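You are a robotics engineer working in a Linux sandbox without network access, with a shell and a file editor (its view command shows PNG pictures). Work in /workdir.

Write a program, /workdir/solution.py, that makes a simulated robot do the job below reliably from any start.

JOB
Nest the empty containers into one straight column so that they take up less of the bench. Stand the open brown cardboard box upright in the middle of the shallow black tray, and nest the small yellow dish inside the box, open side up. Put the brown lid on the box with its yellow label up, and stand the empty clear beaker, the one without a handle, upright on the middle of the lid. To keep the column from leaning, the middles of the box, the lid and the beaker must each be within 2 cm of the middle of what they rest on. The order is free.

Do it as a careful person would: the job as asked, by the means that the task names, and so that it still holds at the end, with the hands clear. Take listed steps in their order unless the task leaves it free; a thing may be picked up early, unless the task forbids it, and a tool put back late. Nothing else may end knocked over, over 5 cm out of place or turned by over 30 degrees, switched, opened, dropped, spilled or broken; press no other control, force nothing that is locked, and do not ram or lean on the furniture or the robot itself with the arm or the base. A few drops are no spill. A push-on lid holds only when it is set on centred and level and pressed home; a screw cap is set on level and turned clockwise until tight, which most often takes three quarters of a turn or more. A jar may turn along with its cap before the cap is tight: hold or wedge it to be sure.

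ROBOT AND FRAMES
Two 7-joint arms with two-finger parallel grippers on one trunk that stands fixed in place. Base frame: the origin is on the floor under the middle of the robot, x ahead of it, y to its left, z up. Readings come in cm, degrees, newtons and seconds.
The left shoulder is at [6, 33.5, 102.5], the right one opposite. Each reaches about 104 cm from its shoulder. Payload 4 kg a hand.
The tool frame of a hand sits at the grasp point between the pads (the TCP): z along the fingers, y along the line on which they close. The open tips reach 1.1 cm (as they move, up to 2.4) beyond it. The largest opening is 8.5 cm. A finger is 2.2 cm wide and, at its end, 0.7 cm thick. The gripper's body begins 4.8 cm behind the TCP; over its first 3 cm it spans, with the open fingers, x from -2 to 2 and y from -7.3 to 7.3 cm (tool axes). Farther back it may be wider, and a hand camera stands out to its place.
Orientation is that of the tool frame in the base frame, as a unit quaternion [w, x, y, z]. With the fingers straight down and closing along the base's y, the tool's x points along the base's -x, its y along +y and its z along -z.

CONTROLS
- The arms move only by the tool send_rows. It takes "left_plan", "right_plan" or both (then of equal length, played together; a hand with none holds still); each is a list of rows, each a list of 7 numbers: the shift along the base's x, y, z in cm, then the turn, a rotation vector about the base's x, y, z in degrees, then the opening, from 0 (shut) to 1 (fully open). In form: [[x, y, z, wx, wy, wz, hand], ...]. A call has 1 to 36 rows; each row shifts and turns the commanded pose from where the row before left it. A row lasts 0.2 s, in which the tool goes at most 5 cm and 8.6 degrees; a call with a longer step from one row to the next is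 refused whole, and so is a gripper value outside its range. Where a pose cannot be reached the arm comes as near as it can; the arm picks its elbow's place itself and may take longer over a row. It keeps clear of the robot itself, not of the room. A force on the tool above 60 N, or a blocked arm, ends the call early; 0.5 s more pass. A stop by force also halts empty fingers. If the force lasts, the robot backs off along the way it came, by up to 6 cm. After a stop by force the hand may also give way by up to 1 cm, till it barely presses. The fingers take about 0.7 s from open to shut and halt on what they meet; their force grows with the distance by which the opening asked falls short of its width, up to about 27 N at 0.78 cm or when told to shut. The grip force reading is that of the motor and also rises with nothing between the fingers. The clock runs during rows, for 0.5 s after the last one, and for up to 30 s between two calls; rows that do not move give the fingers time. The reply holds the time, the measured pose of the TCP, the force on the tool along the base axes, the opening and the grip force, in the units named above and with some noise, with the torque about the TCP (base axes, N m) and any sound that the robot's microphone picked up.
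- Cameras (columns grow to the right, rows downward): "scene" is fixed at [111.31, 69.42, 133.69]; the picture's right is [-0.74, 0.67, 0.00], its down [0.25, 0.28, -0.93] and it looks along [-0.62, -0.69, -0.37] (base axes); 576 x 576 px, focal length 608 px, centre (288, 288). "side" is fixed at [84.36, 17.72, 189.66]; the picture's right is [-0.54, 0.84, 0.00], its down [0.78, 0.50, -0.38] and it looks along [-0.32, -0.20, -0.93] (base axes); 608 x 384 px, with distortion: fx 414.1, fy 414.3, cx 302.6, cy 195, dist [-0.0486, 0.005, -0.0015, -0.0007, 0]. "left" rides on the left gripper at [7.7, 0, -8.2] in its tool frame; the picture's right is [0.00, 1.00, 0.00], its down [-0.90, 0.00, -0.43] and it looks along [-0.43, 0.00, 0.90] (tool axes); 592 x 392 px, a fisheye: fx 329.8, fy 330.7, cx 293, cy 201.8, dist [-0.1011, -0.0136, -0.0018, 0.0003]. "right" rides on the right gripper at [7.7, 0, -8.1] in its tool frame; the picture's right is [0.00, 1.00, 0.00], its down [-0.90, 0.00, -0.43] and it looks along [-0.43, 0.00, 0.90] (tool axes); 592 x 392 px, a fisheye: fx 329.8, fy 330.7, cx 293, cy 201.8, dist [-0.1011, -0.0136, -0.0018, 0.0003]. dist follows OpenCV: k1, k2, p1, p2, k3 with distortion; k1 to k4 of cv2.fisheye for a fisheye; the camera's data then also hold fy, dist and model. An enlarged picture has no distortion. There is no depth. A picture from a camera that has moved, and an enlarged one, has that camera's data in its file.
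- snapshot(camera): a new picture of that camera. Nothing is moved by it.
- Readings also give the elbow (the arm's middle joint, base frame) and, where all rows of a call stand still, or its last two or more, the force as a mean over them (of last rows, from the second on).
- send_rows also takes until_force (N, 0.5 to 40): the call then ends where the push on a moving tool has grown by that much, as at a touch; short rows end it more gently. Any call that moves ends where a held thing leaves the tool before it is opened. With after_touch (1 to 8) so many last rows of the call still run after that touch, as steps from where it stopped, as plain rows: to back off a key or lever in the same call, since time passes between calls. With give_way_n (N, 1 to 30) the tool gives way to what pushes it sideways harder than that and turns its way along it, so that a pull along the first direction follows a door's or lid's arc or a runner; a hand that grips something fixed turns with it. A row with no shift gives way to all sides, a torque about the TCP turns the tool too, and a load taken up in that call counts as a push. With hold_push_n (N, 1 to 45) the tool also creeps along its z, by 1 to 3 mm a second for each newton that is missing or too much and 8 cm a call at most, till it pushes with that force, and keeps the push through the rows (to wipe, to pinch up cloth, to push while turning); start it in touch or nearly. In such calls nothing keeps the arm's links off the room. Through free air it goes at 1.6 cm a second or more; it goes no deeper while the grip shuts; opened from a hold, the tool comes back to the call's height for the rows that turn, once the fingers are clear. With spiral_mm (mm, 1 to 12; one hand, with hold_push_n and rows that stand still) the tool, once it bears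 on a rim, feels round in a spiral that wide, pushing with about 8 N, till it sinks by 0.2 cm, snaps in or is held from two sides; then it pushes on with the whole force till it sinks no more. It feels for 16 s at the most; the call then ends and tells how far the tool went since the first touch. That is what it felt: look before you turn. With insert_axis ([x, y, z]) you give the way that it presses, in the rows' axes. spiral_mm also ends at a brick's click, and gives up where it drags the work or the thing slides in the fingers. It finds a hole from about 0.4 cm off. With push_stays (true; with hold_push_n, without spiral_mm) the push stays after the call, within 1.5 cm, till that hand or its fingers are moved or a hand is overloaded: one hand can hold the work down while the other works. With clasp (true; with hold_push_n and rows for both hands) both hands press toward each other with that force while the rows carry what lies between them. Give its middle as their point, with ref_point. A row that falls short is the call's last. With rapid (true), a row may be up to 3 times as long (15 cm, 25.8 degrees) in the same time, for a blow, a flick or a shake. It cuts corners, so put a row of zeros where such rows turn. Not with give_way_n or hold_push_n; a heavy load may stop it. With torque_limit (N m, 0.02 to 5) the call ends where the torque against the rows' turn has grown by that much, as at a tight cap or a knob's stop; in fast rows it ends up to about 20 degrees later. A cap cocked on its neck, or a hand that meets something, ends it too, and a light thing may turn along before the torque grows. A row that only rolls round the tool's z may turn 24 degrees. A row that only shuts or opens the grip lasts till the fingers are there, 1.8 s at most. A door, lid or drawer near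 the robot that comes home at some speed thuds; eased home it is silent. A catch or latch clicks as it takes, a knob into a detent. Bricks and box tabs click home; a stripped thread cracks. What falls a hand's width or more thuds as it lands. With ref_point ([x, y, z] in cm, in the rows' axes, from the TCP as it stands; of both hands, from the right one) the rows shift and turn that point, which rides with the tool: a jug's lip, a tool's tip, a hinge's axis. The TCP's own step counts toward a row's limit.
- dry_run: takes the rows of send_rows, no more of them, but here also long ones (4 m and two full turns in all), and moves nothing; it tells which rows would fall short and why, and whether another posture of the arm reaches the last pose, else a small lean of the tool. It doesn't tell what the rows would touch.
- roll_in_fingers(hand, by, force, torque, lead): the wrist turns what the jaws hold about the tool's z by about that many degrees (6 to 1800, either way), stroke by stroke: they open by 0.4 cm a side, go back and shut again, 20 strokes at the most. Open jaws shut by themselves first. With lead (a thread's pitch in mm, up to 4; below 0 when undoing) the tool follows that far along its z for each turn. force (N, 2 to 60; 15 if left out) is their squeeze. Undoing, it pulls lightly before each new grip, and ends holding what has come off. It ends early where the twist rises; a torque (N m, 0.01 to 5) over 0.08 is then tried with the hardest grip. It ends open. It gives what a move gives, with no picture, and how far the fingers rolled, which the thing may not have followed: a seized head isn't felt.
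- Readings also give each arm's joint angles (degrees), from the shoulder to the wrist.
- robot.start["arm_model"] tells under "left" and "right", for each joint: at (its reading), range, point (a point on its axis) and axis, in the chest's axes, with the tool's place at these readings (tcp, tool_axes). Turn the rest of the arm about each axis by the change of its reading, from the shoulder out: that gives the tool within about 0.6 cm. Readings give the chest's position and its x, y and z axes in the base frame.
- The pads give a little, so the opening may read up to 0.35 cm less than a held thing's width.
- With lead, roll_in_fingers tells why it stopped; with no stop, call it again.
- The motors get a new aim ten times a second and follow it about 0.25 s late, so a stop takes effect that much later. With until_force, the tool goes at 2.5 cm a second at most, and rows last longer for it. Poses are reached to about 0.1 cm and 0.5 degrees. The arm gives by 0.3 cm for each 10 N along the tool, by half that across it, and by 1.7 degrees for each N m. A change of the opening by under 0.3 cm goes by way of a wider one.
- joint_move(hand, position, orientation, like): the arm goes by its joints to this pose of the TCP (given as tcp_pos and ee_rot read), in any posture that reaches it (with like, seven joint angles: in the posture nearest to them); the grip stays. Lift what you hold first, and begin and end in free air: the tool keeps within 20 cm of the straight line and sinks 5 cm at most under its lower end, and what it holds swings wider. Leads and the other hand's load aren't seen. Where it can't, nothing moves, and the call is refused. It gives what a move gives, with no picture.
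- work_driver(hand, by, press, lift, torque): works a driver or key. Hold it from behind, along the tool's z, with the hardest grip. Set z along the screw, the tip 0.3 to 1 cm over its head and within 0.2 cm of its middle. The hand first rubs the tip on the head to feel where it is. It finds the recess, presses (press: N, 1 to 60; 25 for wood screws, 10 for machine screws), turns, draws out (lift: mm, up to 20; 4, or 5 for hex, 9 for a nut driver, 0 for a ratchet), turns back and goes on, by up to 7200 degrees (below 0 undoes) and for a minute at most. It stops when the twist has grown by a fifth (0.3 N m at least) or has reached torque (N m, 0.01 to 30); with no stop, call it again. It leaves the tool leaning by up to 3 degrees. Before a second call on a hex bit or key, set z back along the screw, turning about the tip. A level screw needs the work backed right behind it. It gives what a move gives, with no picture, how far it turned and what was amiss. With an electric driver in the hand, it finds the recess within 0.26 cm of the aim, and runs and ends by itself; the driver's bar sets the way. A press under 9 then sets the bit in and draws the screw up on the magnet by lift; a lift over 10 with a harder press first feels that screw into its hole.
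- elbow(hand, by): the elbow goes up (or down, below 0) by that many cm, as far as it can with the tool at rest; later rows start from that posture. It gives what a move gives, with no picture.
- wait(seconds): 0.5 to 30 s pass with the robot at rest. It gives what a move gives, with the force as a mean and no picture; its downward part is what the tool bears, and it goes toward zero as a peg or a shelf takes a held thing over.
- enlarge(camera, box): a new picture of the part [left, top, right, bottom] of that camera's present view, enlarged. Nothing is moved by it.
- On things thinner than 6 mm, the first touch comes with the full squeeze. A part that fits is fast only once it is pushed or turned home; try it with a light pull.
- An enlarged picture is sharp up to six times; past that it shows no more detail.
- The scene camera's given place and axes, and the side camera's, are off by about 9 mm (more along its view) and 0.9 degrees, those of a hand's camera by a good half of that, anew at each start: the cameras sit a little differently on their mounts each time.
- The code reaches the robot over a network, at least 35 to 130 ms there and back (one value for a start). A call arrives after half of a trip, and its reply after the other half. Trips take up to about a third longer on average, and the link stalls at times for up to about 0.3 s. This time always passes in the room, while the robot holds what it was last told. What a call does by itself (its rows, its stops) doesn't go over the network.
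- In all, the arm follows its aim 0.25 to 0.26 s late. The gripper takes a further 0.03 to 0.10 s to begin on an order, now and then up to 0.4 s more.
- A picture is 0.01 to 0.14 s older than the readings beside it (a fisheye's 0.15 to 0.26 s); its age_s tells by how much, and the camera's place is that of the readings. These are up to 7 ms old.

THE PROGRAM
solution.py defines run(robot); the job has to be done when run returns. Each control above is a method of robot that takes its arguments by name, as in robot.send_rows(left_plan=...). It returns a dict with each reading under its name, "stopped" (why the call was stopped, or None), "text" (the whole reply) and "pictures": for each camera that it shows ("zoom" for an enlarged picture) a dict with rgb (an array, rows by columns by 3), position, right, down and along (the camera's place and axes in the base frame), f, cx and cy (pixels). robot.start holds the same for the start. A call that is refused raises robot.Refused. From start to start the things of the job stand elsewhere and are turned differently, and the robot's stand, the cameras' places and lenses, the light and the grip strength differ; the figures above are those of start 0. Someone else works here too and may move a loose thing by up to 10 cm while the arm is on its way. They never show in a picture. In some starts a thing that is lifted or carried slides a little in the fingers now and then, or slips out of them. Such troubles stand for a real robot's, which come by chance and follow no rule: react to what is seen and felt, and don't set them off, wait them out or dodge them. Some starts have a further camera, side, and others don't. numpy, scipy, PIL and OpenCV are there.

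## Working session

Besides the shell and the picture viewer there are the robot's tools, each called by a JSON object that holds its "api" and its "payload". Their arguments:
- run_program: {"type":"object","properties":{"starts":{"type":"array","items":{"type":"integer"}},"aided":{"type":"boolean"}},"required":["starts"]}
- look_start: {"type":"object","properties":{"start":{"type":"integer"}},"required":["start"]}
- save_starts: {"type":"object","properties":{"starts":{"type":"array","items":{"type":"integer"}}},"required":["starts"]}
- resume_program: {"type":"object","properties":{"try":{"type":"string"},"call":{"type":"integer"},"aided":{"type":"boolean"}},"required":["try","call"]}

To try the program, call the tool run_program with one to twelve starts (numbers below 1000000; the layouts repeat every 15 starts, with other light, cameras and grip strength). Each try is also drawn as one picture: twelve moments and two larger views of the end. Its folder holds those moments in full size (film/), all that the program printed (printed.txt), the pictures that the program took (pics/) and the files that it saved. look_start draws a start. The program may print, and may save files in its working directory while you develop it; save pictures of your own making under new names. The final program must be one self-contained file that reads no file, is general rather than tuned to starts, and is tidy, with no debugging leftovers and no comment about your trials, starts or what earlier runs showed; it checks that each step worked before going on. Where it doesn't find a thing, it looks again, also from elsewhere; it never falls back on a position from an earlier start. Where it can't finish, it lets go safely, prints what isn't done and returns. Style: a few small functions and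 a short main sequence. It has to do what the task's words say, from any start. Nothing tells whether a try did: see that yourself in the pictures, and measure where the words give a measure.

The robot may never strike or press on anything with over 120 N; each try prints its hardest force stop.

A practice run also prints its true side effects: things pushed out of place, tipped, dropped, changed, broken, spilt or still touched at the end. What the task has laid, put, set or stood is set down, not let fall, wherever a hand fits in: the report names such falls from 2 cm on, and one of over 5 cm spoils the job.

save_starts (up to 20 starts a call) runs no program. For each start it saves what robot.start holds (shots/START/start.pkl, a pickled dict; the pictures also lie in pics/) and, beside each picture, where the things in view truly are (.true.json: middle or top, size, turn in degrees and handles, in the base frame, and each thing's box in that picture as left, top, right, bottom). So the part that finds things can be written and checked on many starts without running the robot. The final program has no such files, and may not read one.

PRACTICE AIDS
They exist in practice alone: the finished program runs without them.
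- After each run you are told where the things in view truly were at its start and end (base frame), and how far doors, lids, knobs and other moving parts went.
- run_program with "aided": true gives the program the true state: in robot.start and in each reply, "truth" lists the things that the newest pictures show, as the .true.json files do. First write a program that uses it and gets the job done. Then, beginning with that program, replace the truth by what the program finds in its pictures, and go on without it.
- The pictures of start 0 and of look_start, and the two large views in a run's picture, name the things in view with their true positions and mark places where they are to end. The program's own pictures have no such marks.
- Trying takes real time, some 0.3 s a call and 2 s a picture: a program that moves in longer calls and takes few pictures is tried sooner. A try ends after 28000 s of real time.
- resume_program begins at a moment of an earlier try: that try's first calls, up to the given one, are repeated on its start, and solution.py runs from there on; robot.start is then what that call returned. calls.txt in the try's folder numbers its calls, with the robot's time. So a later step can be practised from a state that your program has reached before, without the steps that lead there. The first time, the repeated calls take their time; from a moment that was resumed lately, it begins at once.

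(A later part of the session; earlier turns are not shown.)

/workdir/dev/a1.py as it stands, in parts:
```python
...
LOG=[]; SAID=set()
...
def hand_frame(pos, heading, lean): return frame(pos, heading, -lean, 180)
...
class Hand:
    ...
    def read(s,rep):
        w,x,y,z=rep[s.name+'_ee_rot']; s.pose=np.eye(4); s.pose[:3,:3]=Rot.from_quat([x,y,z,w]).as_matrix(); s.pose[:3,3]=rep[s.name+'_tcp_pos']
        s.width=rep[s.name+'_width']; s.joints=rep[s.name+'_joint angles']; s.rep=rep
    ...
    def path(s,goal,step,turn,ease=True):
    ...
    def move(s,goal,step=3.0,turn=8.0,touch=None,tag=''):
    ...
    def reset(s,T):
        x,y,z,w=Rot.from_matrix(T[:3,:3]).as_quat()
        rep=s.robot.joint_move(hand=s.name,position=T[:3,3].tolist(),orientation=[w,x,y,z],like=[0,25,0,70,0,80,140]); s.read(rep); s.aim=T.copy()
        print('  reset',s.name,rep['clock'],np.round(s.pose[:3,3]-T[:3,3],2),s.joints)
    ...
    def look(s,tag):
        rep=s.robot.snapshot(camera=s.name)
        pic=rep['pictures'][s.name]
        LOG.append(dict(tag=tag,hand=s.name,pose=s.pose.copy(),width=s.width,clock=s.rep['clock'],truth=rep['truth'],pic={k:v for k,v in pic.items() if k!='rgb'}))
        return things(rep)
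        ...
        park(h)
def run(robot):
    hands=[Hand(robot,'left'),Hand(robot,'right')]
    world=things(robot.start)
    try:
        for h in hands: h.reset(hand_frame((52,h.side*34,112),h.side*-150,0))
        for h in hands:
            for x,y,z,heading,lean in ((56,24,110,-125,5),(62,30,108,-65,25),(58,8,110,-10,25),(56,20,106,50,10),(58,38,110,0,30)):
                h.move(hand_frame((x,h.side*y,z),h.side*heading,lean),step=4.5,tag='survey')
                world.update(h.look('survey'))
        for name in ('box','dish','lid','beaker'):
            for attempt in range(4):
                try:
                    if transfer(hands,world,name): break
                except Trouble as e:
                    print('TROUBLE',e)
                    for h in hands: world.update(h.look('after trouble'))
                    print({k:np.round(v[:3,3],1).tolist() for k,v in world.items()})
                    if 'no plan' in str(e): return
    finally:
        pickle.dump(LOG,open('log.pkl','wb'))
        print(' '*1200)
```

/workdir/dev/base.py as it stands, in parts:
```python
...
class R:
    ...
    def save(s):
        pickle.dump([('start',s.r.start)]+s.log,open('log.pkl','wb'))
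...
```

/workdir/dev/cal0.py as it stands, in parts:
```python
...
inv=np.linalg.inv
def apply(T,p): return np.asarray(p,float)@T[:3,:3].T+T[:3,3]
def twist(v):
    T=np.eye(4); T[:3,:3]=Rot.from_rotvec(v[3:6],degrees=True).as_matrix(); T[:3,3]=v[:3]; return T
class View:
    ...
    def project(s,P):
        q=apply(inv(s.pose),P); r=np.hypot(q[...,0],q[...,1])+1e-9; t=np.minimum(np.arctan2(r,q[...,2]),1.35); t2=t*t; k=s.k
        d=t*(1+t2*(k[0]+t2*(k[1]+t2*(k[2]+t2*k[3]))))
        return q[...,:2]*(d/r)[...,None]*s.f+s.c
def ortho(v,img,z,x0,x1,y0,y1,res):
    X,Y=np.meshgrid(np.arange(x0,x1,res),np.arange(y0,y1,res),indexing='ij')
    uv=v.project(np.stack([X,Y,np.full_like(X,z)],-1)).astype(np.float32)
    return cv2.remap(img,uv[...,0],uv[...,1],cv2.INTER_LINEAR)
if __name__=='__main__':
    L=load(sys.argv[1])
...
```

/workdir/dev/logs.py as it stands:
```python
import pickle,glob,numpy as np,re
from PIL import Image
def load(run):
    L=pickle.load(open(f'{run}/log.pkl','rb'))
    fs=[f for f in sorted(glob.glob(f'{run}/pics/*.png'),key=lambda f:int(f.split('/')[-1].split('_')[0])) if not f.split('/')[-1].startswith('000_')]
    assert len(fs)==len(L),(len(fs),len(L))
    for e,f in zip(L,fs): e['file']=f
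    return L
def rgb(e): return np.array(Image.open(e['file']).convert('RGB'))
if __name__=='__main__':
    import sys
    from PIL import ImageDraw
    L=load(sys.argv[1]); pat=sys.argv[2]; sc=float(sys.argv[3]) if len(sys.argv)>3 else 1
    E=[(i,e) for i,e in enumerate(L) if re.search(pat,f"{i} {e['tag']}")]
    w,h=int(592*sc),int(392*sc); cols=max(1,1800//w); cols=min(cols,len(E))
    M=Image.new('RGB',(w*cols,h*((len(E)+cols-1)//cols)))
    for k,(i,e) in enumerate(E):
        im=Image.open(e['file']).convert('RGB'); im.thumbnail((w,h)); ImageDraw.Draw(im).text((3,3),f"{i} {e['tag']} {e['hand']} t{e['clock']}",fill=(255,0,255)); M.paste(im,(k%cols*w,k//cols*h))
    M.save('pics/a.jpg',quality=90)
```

View /workdir/pics/a.jpg

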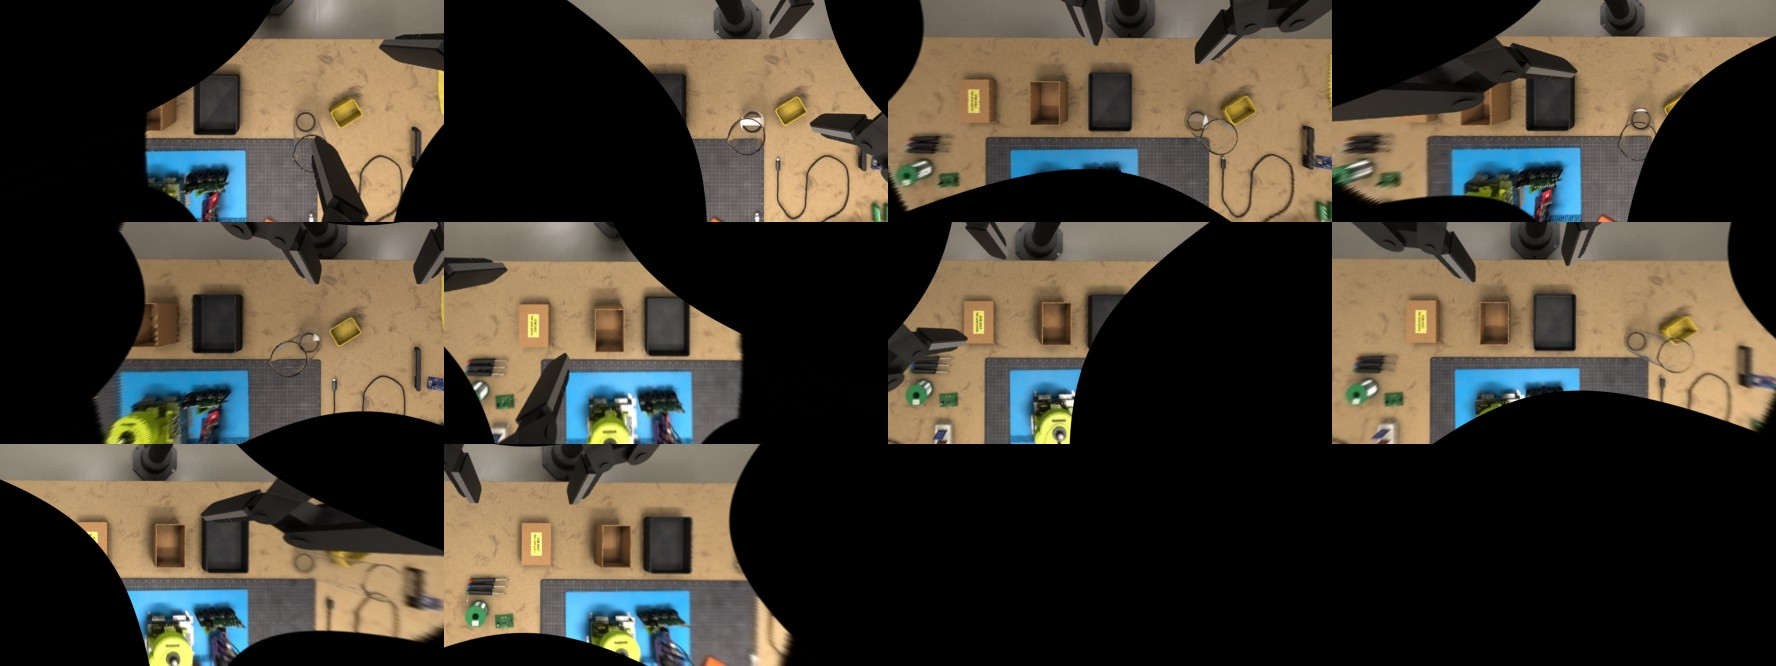

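```bash
cd /workdir; cat > dev/cal1.py <<'E'
import sys,time; sys.path.insert(0,'dev')
from cal0 import *
import itertools
def tip(w): return np.sqrt(5.715**2-(w/2-0.49)**2)-3.2
def lattice(xs,ys,zs,step=1.0):
    g=[np.linspace(a,b,int(np.ceil(abs(b-a)/step))+1) for a,b in (xs,ys,zs)]
    return np.stack(np.meshgrid(*g),-1).reshape(-1,3)
def free_mask(v):
    h,w=v.rgb.shape[:2]; m=np.zeros((h,w),np.uint8)
    yy,xx=np.mgrid[:h,:w]
    m[np.hypot((xx-v.c[0])/v.f[0],(yy-v.c[1])/v.f[1])<0.88]=1
    wd=v.e['width']
    for k in (1,-1):
        for P in (lattice((-1.2,1.2),(k*wd/2,k*(wd/2+1.3)),(-2.5,tip(wd))),lattice((-2.1,2.1),(k*(wd/2-0.3),k*(wd/2+2.6)),(-4.8,-1.9)),lattice((-2.1,2.1),(k*1,k*7.3),(-8,-4.4))):
            cv2.fillConvexPoly(m,cv2.convexHull(v.project(apply(v.e['pose'],P)).astype(np.int32)),0)
    return cv2.erode(m,np.ones((9,9)))
def calibrate(V,z=86.0,verbose=False):
    x=np.zeros(7); x[6]=z; res=0.1
    for it,(rad,scale) in enumerate(((35,0.3),(6,0.04))):
        mount=twist(x); maps=[]
        for v in V:
            v.pose=v.given@mount
            o=ortho(v,v.rgb,x[6],40,100,-65,65,res).astype(np.float32)+1; ok=ortho(v,free_mask(v),x[6],40,100,-65,65,res)>0
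            lg=np.log(o); ch=cv2.GaussianBlur(lg-lg.mean(2,keepdims=True),(0,0),2)
            warm=ok&(ch[...,0]-ch[...,2]>0.3)
            ok&=np.linalg.norm(ch-np.median(ch[warm],0),axis=2)<0.13
            g=lg.mean(2); hp=cv2.GaussianBlur(g,(0,0),1.0)-cv2.GaussianBlur(g,(0,0),6)
            ok=cv2.erode(ok.astype(np.uint8),np.ones((7,7)))
            maps.append((np.clip(hp,-.1,.1)*ok,cv2.erode(ok,np.ones((31,31)))))
        rays=[]
        for i,j in itertools.combinations(range(len(V)),2):
            (a,ma),(b,mb)=maps[i],maps[j]; m=ma&mb; n=rad+16; m[:n]=m[-n:]=0; m[:,:n]=m[:,-n:]=0
            c=cv2.goodFeaturesToTrack(a,60,0.02,15,mask=m,blockSize=15)
            for u,w in ([] if c is None else c[:,0].astype(int)):
                s=cv2.matchTemplate(b[w-n:w+n+1,u-n:u+n+1],a[w-16:w+17,u-16:u+17],cv2.TM_CCOEFF_NORMED)
                _,pk,_,(du,dw)=cv2.minMaxLoc(s)
                if pk<0.6 or not(0<du<2*rad and 0<dw<2*rad): continue
                sub=lambda l,c,r:0.5*(l-r)/(l-2*c+r)
                pa=np.array([40+w*res,-65+u*res,x[6]]); pb=pa+res*np.array([dw-rad+sub(*s[dw-1:dw+2,du]),du-rad+sub(*s[dw,du-1:du+2]),0])
                rays.append((i,j,apply(inv(V[i].pose),pa),apply(inv(V[j].pose),pb)))
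        I,J,A,B=map(np.array,zip(*rays)); G=np.array([v.given for v in V])
        def hit(T,d,z):
            d=np.einsum('nij,nj->ni',T[:,:3,:3],d); return T[:,:2,3]+d[:,:2]*((z-T[:,2,3])/d[:,2])[:,None]
        def resid(x):
            T=G@twist(x); return np.r_[(hit(T[I],A,x[6])-hit(T[J],B,x[6])).ravel(),x[:6]*0.03]
        r=least_squares(resid,x,loss='cauchy',f_scale=scale); x=r.x; e=np.hypot(*r.fun[:-6].reshape(-1,2).T)
    if verbose: print(len(e),'inl',(e<0.08).sum(),'med %.3f'%np.median(e),np.round(x,3),'sd',np.round(np.sqrt(np.diag(inv(r.jac.T@r.jac)))*0.025,3))
    for v in V: v.pose=v.given@twist(x)
    return x
if __name__=='__main__':
    for run in sys.argv[1:]:
        L=load(run)
        for h in ('left','right'):
            t=time.time(); V=[View(e) for e in L if e['tag']=='survey' and e['hand']==h]; print(run,h,end=' '); calibrate(V,verbose=True)
    print(time.time()-t)
    Image.fromarray(np.hstack([v.rgb//2+(free_mask(v)*80)[...,None] for v in V[:1]+[View(e) for e in L if e['tag'] in('at dish','lifted dish')][:2]])).save('pics/a.jpg')
E
python3 dev/cal1.py runs/005_start0 runs/006_start0 runs/005_start5 runs/006_start5 runs/005_start6 runs/006_start6 runs/006_start1
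```

```text
runs/005_start0 left 554 inl 402 med 0.059 [ 4.700e-02  1.780e-01  1.329e+00 -4.710e-01 -1.870e-01 -1.030e-01
  8.583e+01] sd [0.005 0.01  0.008 0.016 0.008 0.007 0.009]
runs/005_start0 right 591 inl 351 med 0.061 [ 0.631  0.184 -0.634 -0.196  0.186  0.377 86.143] sd [0.004 0.011 0.007 0.017 0.006 0.006 0.008]
runs/006_start0 left 552 inl 473 med 0.029 [-7.000e-03  7.100e-02  1.513e+00 -6.020e-01 -4.700e-02 -1.410e-01
  8.573e+01] sd [0.004 0.007 0.007 0.012 0.007 0.005 0.007]
runs/006_start0 right 579 inl 519 med 0.035 [ 6.0900e-01  2.6800e-01 -5.8700e-01 -8.4000e-02  2.5000e-01  2.2300e-01
  8.6027e+01] sd [0.005 0.01  0.007 0.015 0.007 0.005 0.008]
runs/005_start5 left 579 inl 420 med 0.054 [ 6.4000e-01  1.6000e-01  6.6000e-02  2.1200e-01 -3.5400e-01 -3.6000e-02
  8.6026e+01] sd [0.006 0.012 0.009 0.018 0.009 0.007 0.01 ]
runs/005_start5 right 584 inl 464 med 0.046 [-6.0000e-03 -2.4300e-01 -7.2800e-01 -1.7000e-02 -2.2900e-01 -1.3600e-01
  8.6161e+01] sd [0.005 0.01  0.008 0.014 0.007 0.006 0.008]
runs/006_start5 left 573 inl 401 med 0.052 [ 0.57   0.086  0.389  0.121 -0.106 -0.094 85.721] sd [0.004 0.009 0.01  0.012 0.006 0.006 0.011]
runs/006_start5 right 586 inl 266 med 0.088 [-4.3000e-02 -2.4000e-01 -7.0300e-01  2.7000e-02 -1.8400e-01 -3.0300e-01
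  8.5953e+01] sd [0.005 0.01  0.009 0.015 0.007 0.008 0.009]
runs/005_start6 left 592 inl 407 med 0.059 [-0.126 -0.39  -0.633 -1.009  0.276  0.231 85.966] sd [0.005 0.01  0.008 0.014 0.008 0.006 0.009]
runs/005_start6 right 575 inl 470 med 0.038 [ 4.6000e-02  7.8000e-02 -1.1510e+00 -6.4000e-02  6.2000e-02 -1.2500e-01
  8.6205e+01] sd [0.003 0.008 0.007 0.011 0.005 0.006 0.008]
runs/006_start6 left 587 inl 539 med 0.031 [-5.3000e-02 -3.6300e-01 -6.7900e-01 -9.2100e-01  1.4000e-01  9.9000e-02
  8.5927e+01] sd [0.004 0.008 0.007 0.012 0.006 0.005 0.008]
runs/006_start6 right 581 inl 472 med 0.043 [-3.3000e-02  3.4000e-02 -9.6400e-01 -1.3000e-01  1.1300e-01 -3.8000e-02
  8.6066e+01] sd [0.003 0.007 0.008 0.01  0.005 0.007 0.009]
runs/006_start1 left 580 inl 489 med 0.032 [-0.116 -0.113 -1.058  0.178  0.357  0.389 85.957] sd [0.005 0.009 0.008 0.012 0.007 0.006 0.009]
runs/006_start1 right 584 inl 538 med 0.017 [ 5.2200e-01 -7.9000e-02 -6.4000e-01  1.2500e-01 -1.1700e-01  9.9000e-02
  8.6029e+01] sd [0.004 0.007 0.006 0.01  0.005 0.004 0.006]
9.604169130325317
```

View /workdir/pics/a.jpg

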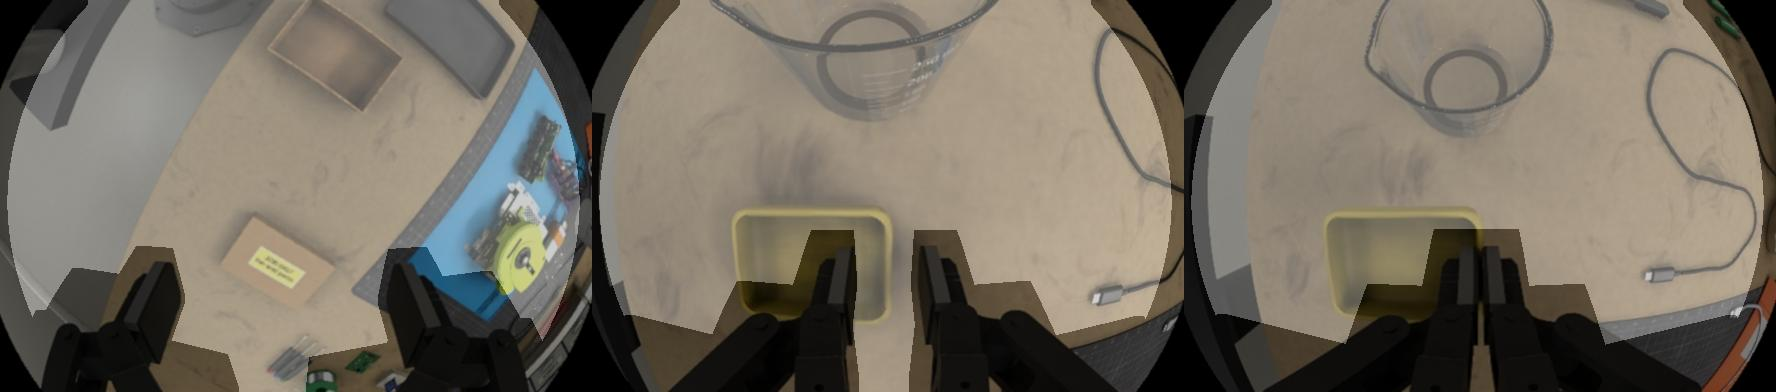

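```bash
cd /workdir; python3 - <<'E'
s=open('dev/a1.py').read()
i=s.index("def run(robot):")
s=s[:i]+'''def run(robot):
    hands=[Hand(robot,'left'),Hand(robot,'right')]
    for h in hands: h.reset(hand_frame((52,h.side*34,112),h.side*-150,0))
    for h in hands:
        for x,y,z,heading,lean in ((56,24,110,-125,5),(62,30,108,-65,25),(58,8,110,-10,25),(56,20,106,50,10),(58,38,110,0,30),(60,25,102,0,0),(55,25,104,0,45)):
            h.move(hand_frame((x,h.side*y,z),h.side*heading,lean),step=4.5,tag='survey')
            h.look('early')
            h.read(robot.wait(seconds=0.6))
            h.look('survey')
        h.move(hand_frame((58,h.side*38,108),0,25))
    pickle.dump(LOG,open('log.pkl','wb'))
'''
open('solution.py','w').write(s)
E
```

```text
(no output)
```

{"api": "run_program", "payload": {"starts": [0,5], "aided": true}}

```text
start 0: the program ran to its end; ended at 70 s after 60 calls; force stops 0; side effects: none; picture: runs/007_start0/film.png
truly, at the start (base frame, cm): repair job box middle [54.8, -22.4, 87.9], turned 0.0 degrees; antistatic tray top [67.0, 0.0, 86.3], turned 0.0 degrees; scrap dish middle [53.1, 25.0, 87.1], turned 57.0 degrees; repair job box top [54.8, -22.4, 86.2], turned 0.0 degrees; job box lid middle [67.0, -35.0, 86.8], turned 0.0 degrees; lab beaker middle [61.8, 42.1, 90.7], turned -17.0 degrees; antistatic tray middle [67.0, 0.0, 87.1], turned 0.0 degrees; job label middle [67.0, -35.0, 87.6], turned 0.0 degrees
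truly, at the end (base frame, cm): repair job box middle [54.8, -22.4, 87.9], turned 0.0 degrees; antistatic tray top [67.0, 0.0, 86.3], turned 0.0 degrees; scrap dish middle [53.1, 25.0, 87.1], turned 57.0 degrees; repair job box top [54.8, -22.4, 86.2], turned 0.0 degrees; job box lid middle [67.0, -35.0, 86.8], turned 0.0 degrees; lab beaker middle [61.8, 42.1, 90.7], turned -17.0 degrees; job label middle [67.0, -35.0, 87.6], turned 0.0 degrees; fine screwdriver middle [77.1, -47.6, 86.5], turned 92.0 degrees; fine screwdriver middle [78.8, -48.0, 86.5], turned 90.0 degrees; antistatic brush middle [79.0, 52.0, 86.8], turned 0.0 degrees; fine screwdriver middle [80.5, -48.4, 86.5], turned 88.0 degrees; supply lead plug middle [83.8, 30.0, 86.3], turned -90.0 degrees; cleaning cloth middle [61.9, 66.8, 86.1]; solder reel middle [84.2, -50.5, 87.3], turned -90.0 degrees; green test board middle [88.5, -43.5, 86.5], turned -86.0 degrees; blue audio board middle [83.5, 58.2, 86.5], turned -98.0 degrees
truly, parts that move: reset lever turns from 0 (shut) to 22 (open) degrees: -0 at the start, -0 to -0 on the way, -0 at the end; fan push switch slides from 0 (shut) to 3 (open) mm: -0 at the start, -0 to -0 on the way, -0 at the end; disc hub turns from 0 (shut) to 360 (open) degrees: -0 at the start, -0 to -0 on the way, -0 at the end
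  reset left 1.9 [-0.03  0.04  0.03] [-6.8, 20.6, -8.2, 67.7, 2.6, 91.8, 149.2]
  reset right 5.3 [-0.03  0.   -0.03] [-6.6, 20.6, -8.0, 67.8, 2.6, 91.7, 149.2]

start 5: the program ran to its end; ended at 67 s after 60 calls; force stops 0; side effects: none; picture: runs/007_start5/film.png
truly, at the start (base frame, cm): repair job box middle [67.1, -15.3, 87.9], turned 0.0 degrees; antistatic tray top [67.0, 0.0, 86.3], turned 0.0 degrees; scrap dish middle [69.0, 33.1, 87.1], turned 121.0 degrees; repair job box top [67.1, -15.3, 86.2], turned 0.0 degrees; job box lid middle [67.0, -35.0, 86.8], turned 0.0 degrees; lab beaker middle [72.5, 22.9, 90.7], turned 102.0 degrees; antistatic tray middle [67.0, 0.0, 87.1], turned 0.0 degrees; job label middle [67.0, -35.0, 87.6], turned 0.0 degrees
truly, at the end (base frame, cm): repair job box middle [67.1, -15.3, 87.9], turned 0.0 degrees; antistatic tray top [67.0, 0.0, 86.3], turned 0.0 degrees; scrap dish middle [69.0, 33.1, 87.1], turned 121.0 degrees; repair job box top [67.1, -15.3, 86.2], turned 0.0 degrees; job box lid middle [67.0, -35.0, 86.8], turned 0.0 degrees; lab beaker middle [72.5, 22.9, 90.7], turned 102.0 degrees; job label middle [67.0, -35.0, 87.6], turned 0.0 degrees; fine screwdriver middle [77.1, -47.6, 86.5], turned 92.0 degrees; fine screwdriver middle [78.8, -48.0, 86.5], turned 90.0 degrees; antistatic brush middle [79.0, 52.0, 86.8], turned 0.0 degrees; fine screwdriver middle [80.5, -48.4, 86.5], turned 88.0 degrees; supply lead plug middle [83.8, 30.0, 86.3], turned -90.0 degrees; solder reel middle [84.2, -50.5, 87.3], turned -90.0 degrees; cleaning cloth middle [61.8, 66.8, 86.1]; green test board middle [88.5, -43.5, 86.5], turned -86.0 degrees; blue audio board middle [83.5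, 58.2, 86.5], turned -98.0 degrees
truly, parts that move: reset lever turns from 0 (shut) to 22 (open) degrees: -0 at the start, -0 to -0 on the way, -0 at the end; fan push switch slides from 0 (shut) to 3 (open) mm: -0 at the start, -0 to -0 on the way, -0 at the end; fan rotor turns from 0 (shut) to 360 (open) degrees: 0 at the start, 0 to 0 on the way, 0 at the end; disc hub turns from 0 (shut) to 360 (open) degrees: -0 at the start, -0 to -0 on the way, -0 at the end
  reset left 1.6 [0.04 0.11 0.01] [-6.4, 20.7, -7.8, 67.6, 2.7, 91.8, 149.3]
  reset right 4.5 [ 0.   -0.06  0.02] [-6.4, 20.6, -7.8, 67.7, 2.7, 91.9, 149.4]
```

```bash
cd /workdir; cat > dev/t.py <<'E'
import sys; sys.path.insert(0,'dev')
from cal1 import *
np.set_printoptions(suppress=True,linewidth=200)
for run in ('runs/007_start0','runs/007_start5'):
    L=load(run)
    for h in ('left','right'):
        for tag,n in (('early',7),('survey',5),('survey',7)):
            V=[View(e) for e in L if e['tag']==tag and e['hand']==h][:n]; print(run,h,tag,n,end=' '); calibrate(V,verbose=True)
    print([np.round(np.linalg.norm(a['pic']['position']-b['pic']['position']),2) for a,b in zip(L[::2],L[1::2])])
    print([np.round(apply(inv(e['pose']),e['pic']['position']),2).tolist() for e in L[1:14:2]])
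E
python3 dev/t.py
```

```text
runs/007_start0 left early 7 1116 inl 659 med 0.070 [-0.029  0.152  1.312 -0.596 -0.097 -0.087 85.901] sd [0.004 0.005 0.005 0.008 0.006 0.006 0.005]
runs/007_start0 left survey 5 549 inl 503 med 0.021 [ 0.001  0.138  1.266 -0.592 -0.098 -0.142 86.014] sd [0.004 0.007 0.006 0.011 0.006 0.005 0.007]
runs/007_start0 left survey 7 1102 inl 1018 med 0.021 [-0.004  0.123  1.259 -0.613 -0.09  -0.144 86.019] sd [0.003 0.004 0.003 0.007 0.005 0.004 0.003]
runs/007_start0 right early 7 1231 inl 790 med 0.053 [ 0.681  0.211 -0.571 -0.109  0.099  0.23  85.914] sd [0.004 0.005 0.003 0.008 0.006 0.006 0.003]
runs/007_start0 right survey 5 587 inl 546 med 0.018 [ 0.668  0.234 -0.68  -0.105  0.168  0.239 86.023] sd [0.003 0.007 0.006 0.011 0.005 0.004 0.007]
runs/007_start0 right survey 7 1227 inl 1156 med 0.020 [ 0.655  0.194 -0.668 -0.163  0.186  0.246 86.01 ] sd [0.003 0.004 0.003 0.006 0.004 0.003 0.003]
[np.float64(0.07), np.float64(0.02), np.float64(0.05), np.float64(0.01), np.float64(0.03), np.float64(0.05), np.float64(0.02), np.float64(0.04), np.float64(0.0), np.float64(0.06), np.float64(0.03), np.float64(0.01), np.float64(0.05), np.float64(0.01)]
[[7.7, 0.03, -8.12], [7.66, 0.05, -8.18], [7.63, 0.01, -8.15], [7.68, -0.03, -8.11], [7.64, 0.0, -8.16], [7.62, 0.02, -8.12], [7.63, 0.03, -8.16]]
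runs/007_start5 left early 7 1197 inl 1062 med 0.038 [ 0.459  0.124  0.258  0.173  0.06  -0.318 85.921] sd [0.004 0.005 0.003 0.008 0.006 0.004 0.003]
runs/007_start5 left survey 5 568 inl 540 med 0.019 [ 0.501  0.066  0.261  0.107 -0.087 -0.139 85.88 ] sd [0.004 0.008 0.006 0.012 0.006 0.005 0.007]
runs/007_start5 left survey 7 1195 inl 1118 med 0.025 [ 0.507  0.051  0.199  0.067 -0.091 -0.147 85.951] sd [0.003 0.005 0.003 0.007 0.004 0.004 0.003]
runs/007_start5 right early 7 1232 inl 523 med 0.089 [-0.04  -0.312 -0.626  0.048 -0.22  -0.278 86.11 ] sd [0.003 0.008 0.005 0.012 0.005 0.006 0.004]
runs/007_start5 right survey 5 587 inl 502 med 0.026 [-0.035 -0.218 -0.775  0.044 -0.175 -0.309 86.104] sd [0.004 0.008 0.007 0.012 0.006 0.005 0.007]
runs/007_start5 right survey 7 1223 inl 1062 med 0.029 [-0.018 -0.233 -0.728  0.039 -0.193 -0.326 86.055] sd [0.003 0.005 0.003 0.007 0.004 0.004 0.003]
[np.float64(0.06), np.float64(0.01), np.float64(0.05), np.float64(0.01), np.float64(0.03), np.float64(0.03), np.float64(0.02), np.float64(0.04), np.float64(0.05), np.float64(0.01), np.float64(0.04), np.float64(0.03), np.float64(0.07), np.float64(0.04)]
[[7.6, -0.03, -8.11], [7.63, -0.07, -8.11], [7.74, -0.05, -8.08], [7.77, 0.07, -8.09], [7.73, -0.01, -8.05], [7.77, -0.05, -8.1], [7.69, -0.03, -8.06]]
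```

```bash
cd /workdir; cat > dev/col.py <<'E'
import sys,json,os; sys.path.insert(0,'dev')
from cal1 import *
np.set_printoptions(suppress=True,linewidth=200,precision=2)
def feats(im):
    lg=np.log(im.astype(np.float32)+6)
    return np.stack([lg[...,0]-lg[...,1],lg[...,1]-lg[...,2],lg[...,1]],-1)
def bench(F,m):
    w=m&(F[...,0]+F[...,1]>0.3)&(F[...,0]>0.03)
    return np.median(F[w],0)
L=load('runs/006_start0')
for e in L[::3]:
    v=View(e); F=feats(v.rgb); print(e['tag'],e['hand'],bench(F,free_mask(v)>0))
rows=[]
for run,pats in (('runs/006_start0',['near box','beside lid','near lid','near dish']),('runs/006_start5',['over box','beside box','done lid','beside dish']),('runs/006_start6',['over box','done box','beside beaker','done dish']),('runs/006_start1',['over box','beside lid','lifted lid','over beaker'])):
    L=load(run); r=[]
    for p in pats:
        e=[e for e in L if e['tag']==p][0]; v=View(e); F=feats(cv2.GaussianBlur(v.rgb,(0,0),0.8)); F-=bench(F,free_mask(v)>0)
        a=np.clip(128+F[...,0]*600,0,255); b=np.clip(128+F[...,1]*200,0,255)
        r.append(np.vstack([cv2.resize(x,(444,294),interpolation=cv2.INTER_AREA) for x in (v.rgb,np.dstack([a]*3).astype(np.uint8))]))
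    rows.append(np.hstack(r))
Image.fromarray(np.vstack(rows[:3])).save('pics/a.jpg',quality=88)
E
python3 dev/col.py
```

```text
survey left [0.18 0.31 5.13]
survey left [0.18 0.32 5.08]
survey right [0.15 0.28 5.01]
survey right [0.14 0.28 5.04]
at box right [0.15 0.29 5.02]
beside box right [0.15 0.3  5.01]
left box right [0.15 0.29 5.04]
near dish left [0.18 0.32 5.09]
lifted dish left [0.18 0.32 5.08]
set dish left [0.18 0.32 4.95]
over lid right [0.14 0.28 5.06]
gripped lid right [0.15 0.29 4.98]
above lid right [0.15 0.29 5.11]
done lid right [0.14 0.28 5.12]
over beaker left [0.18 0.31 5.12]
at beaker left [0.18 0.31 5.07]
beside beaker left [0.18 0.32 5.13]
left beaker left [0.18 0.32 5.04]
```

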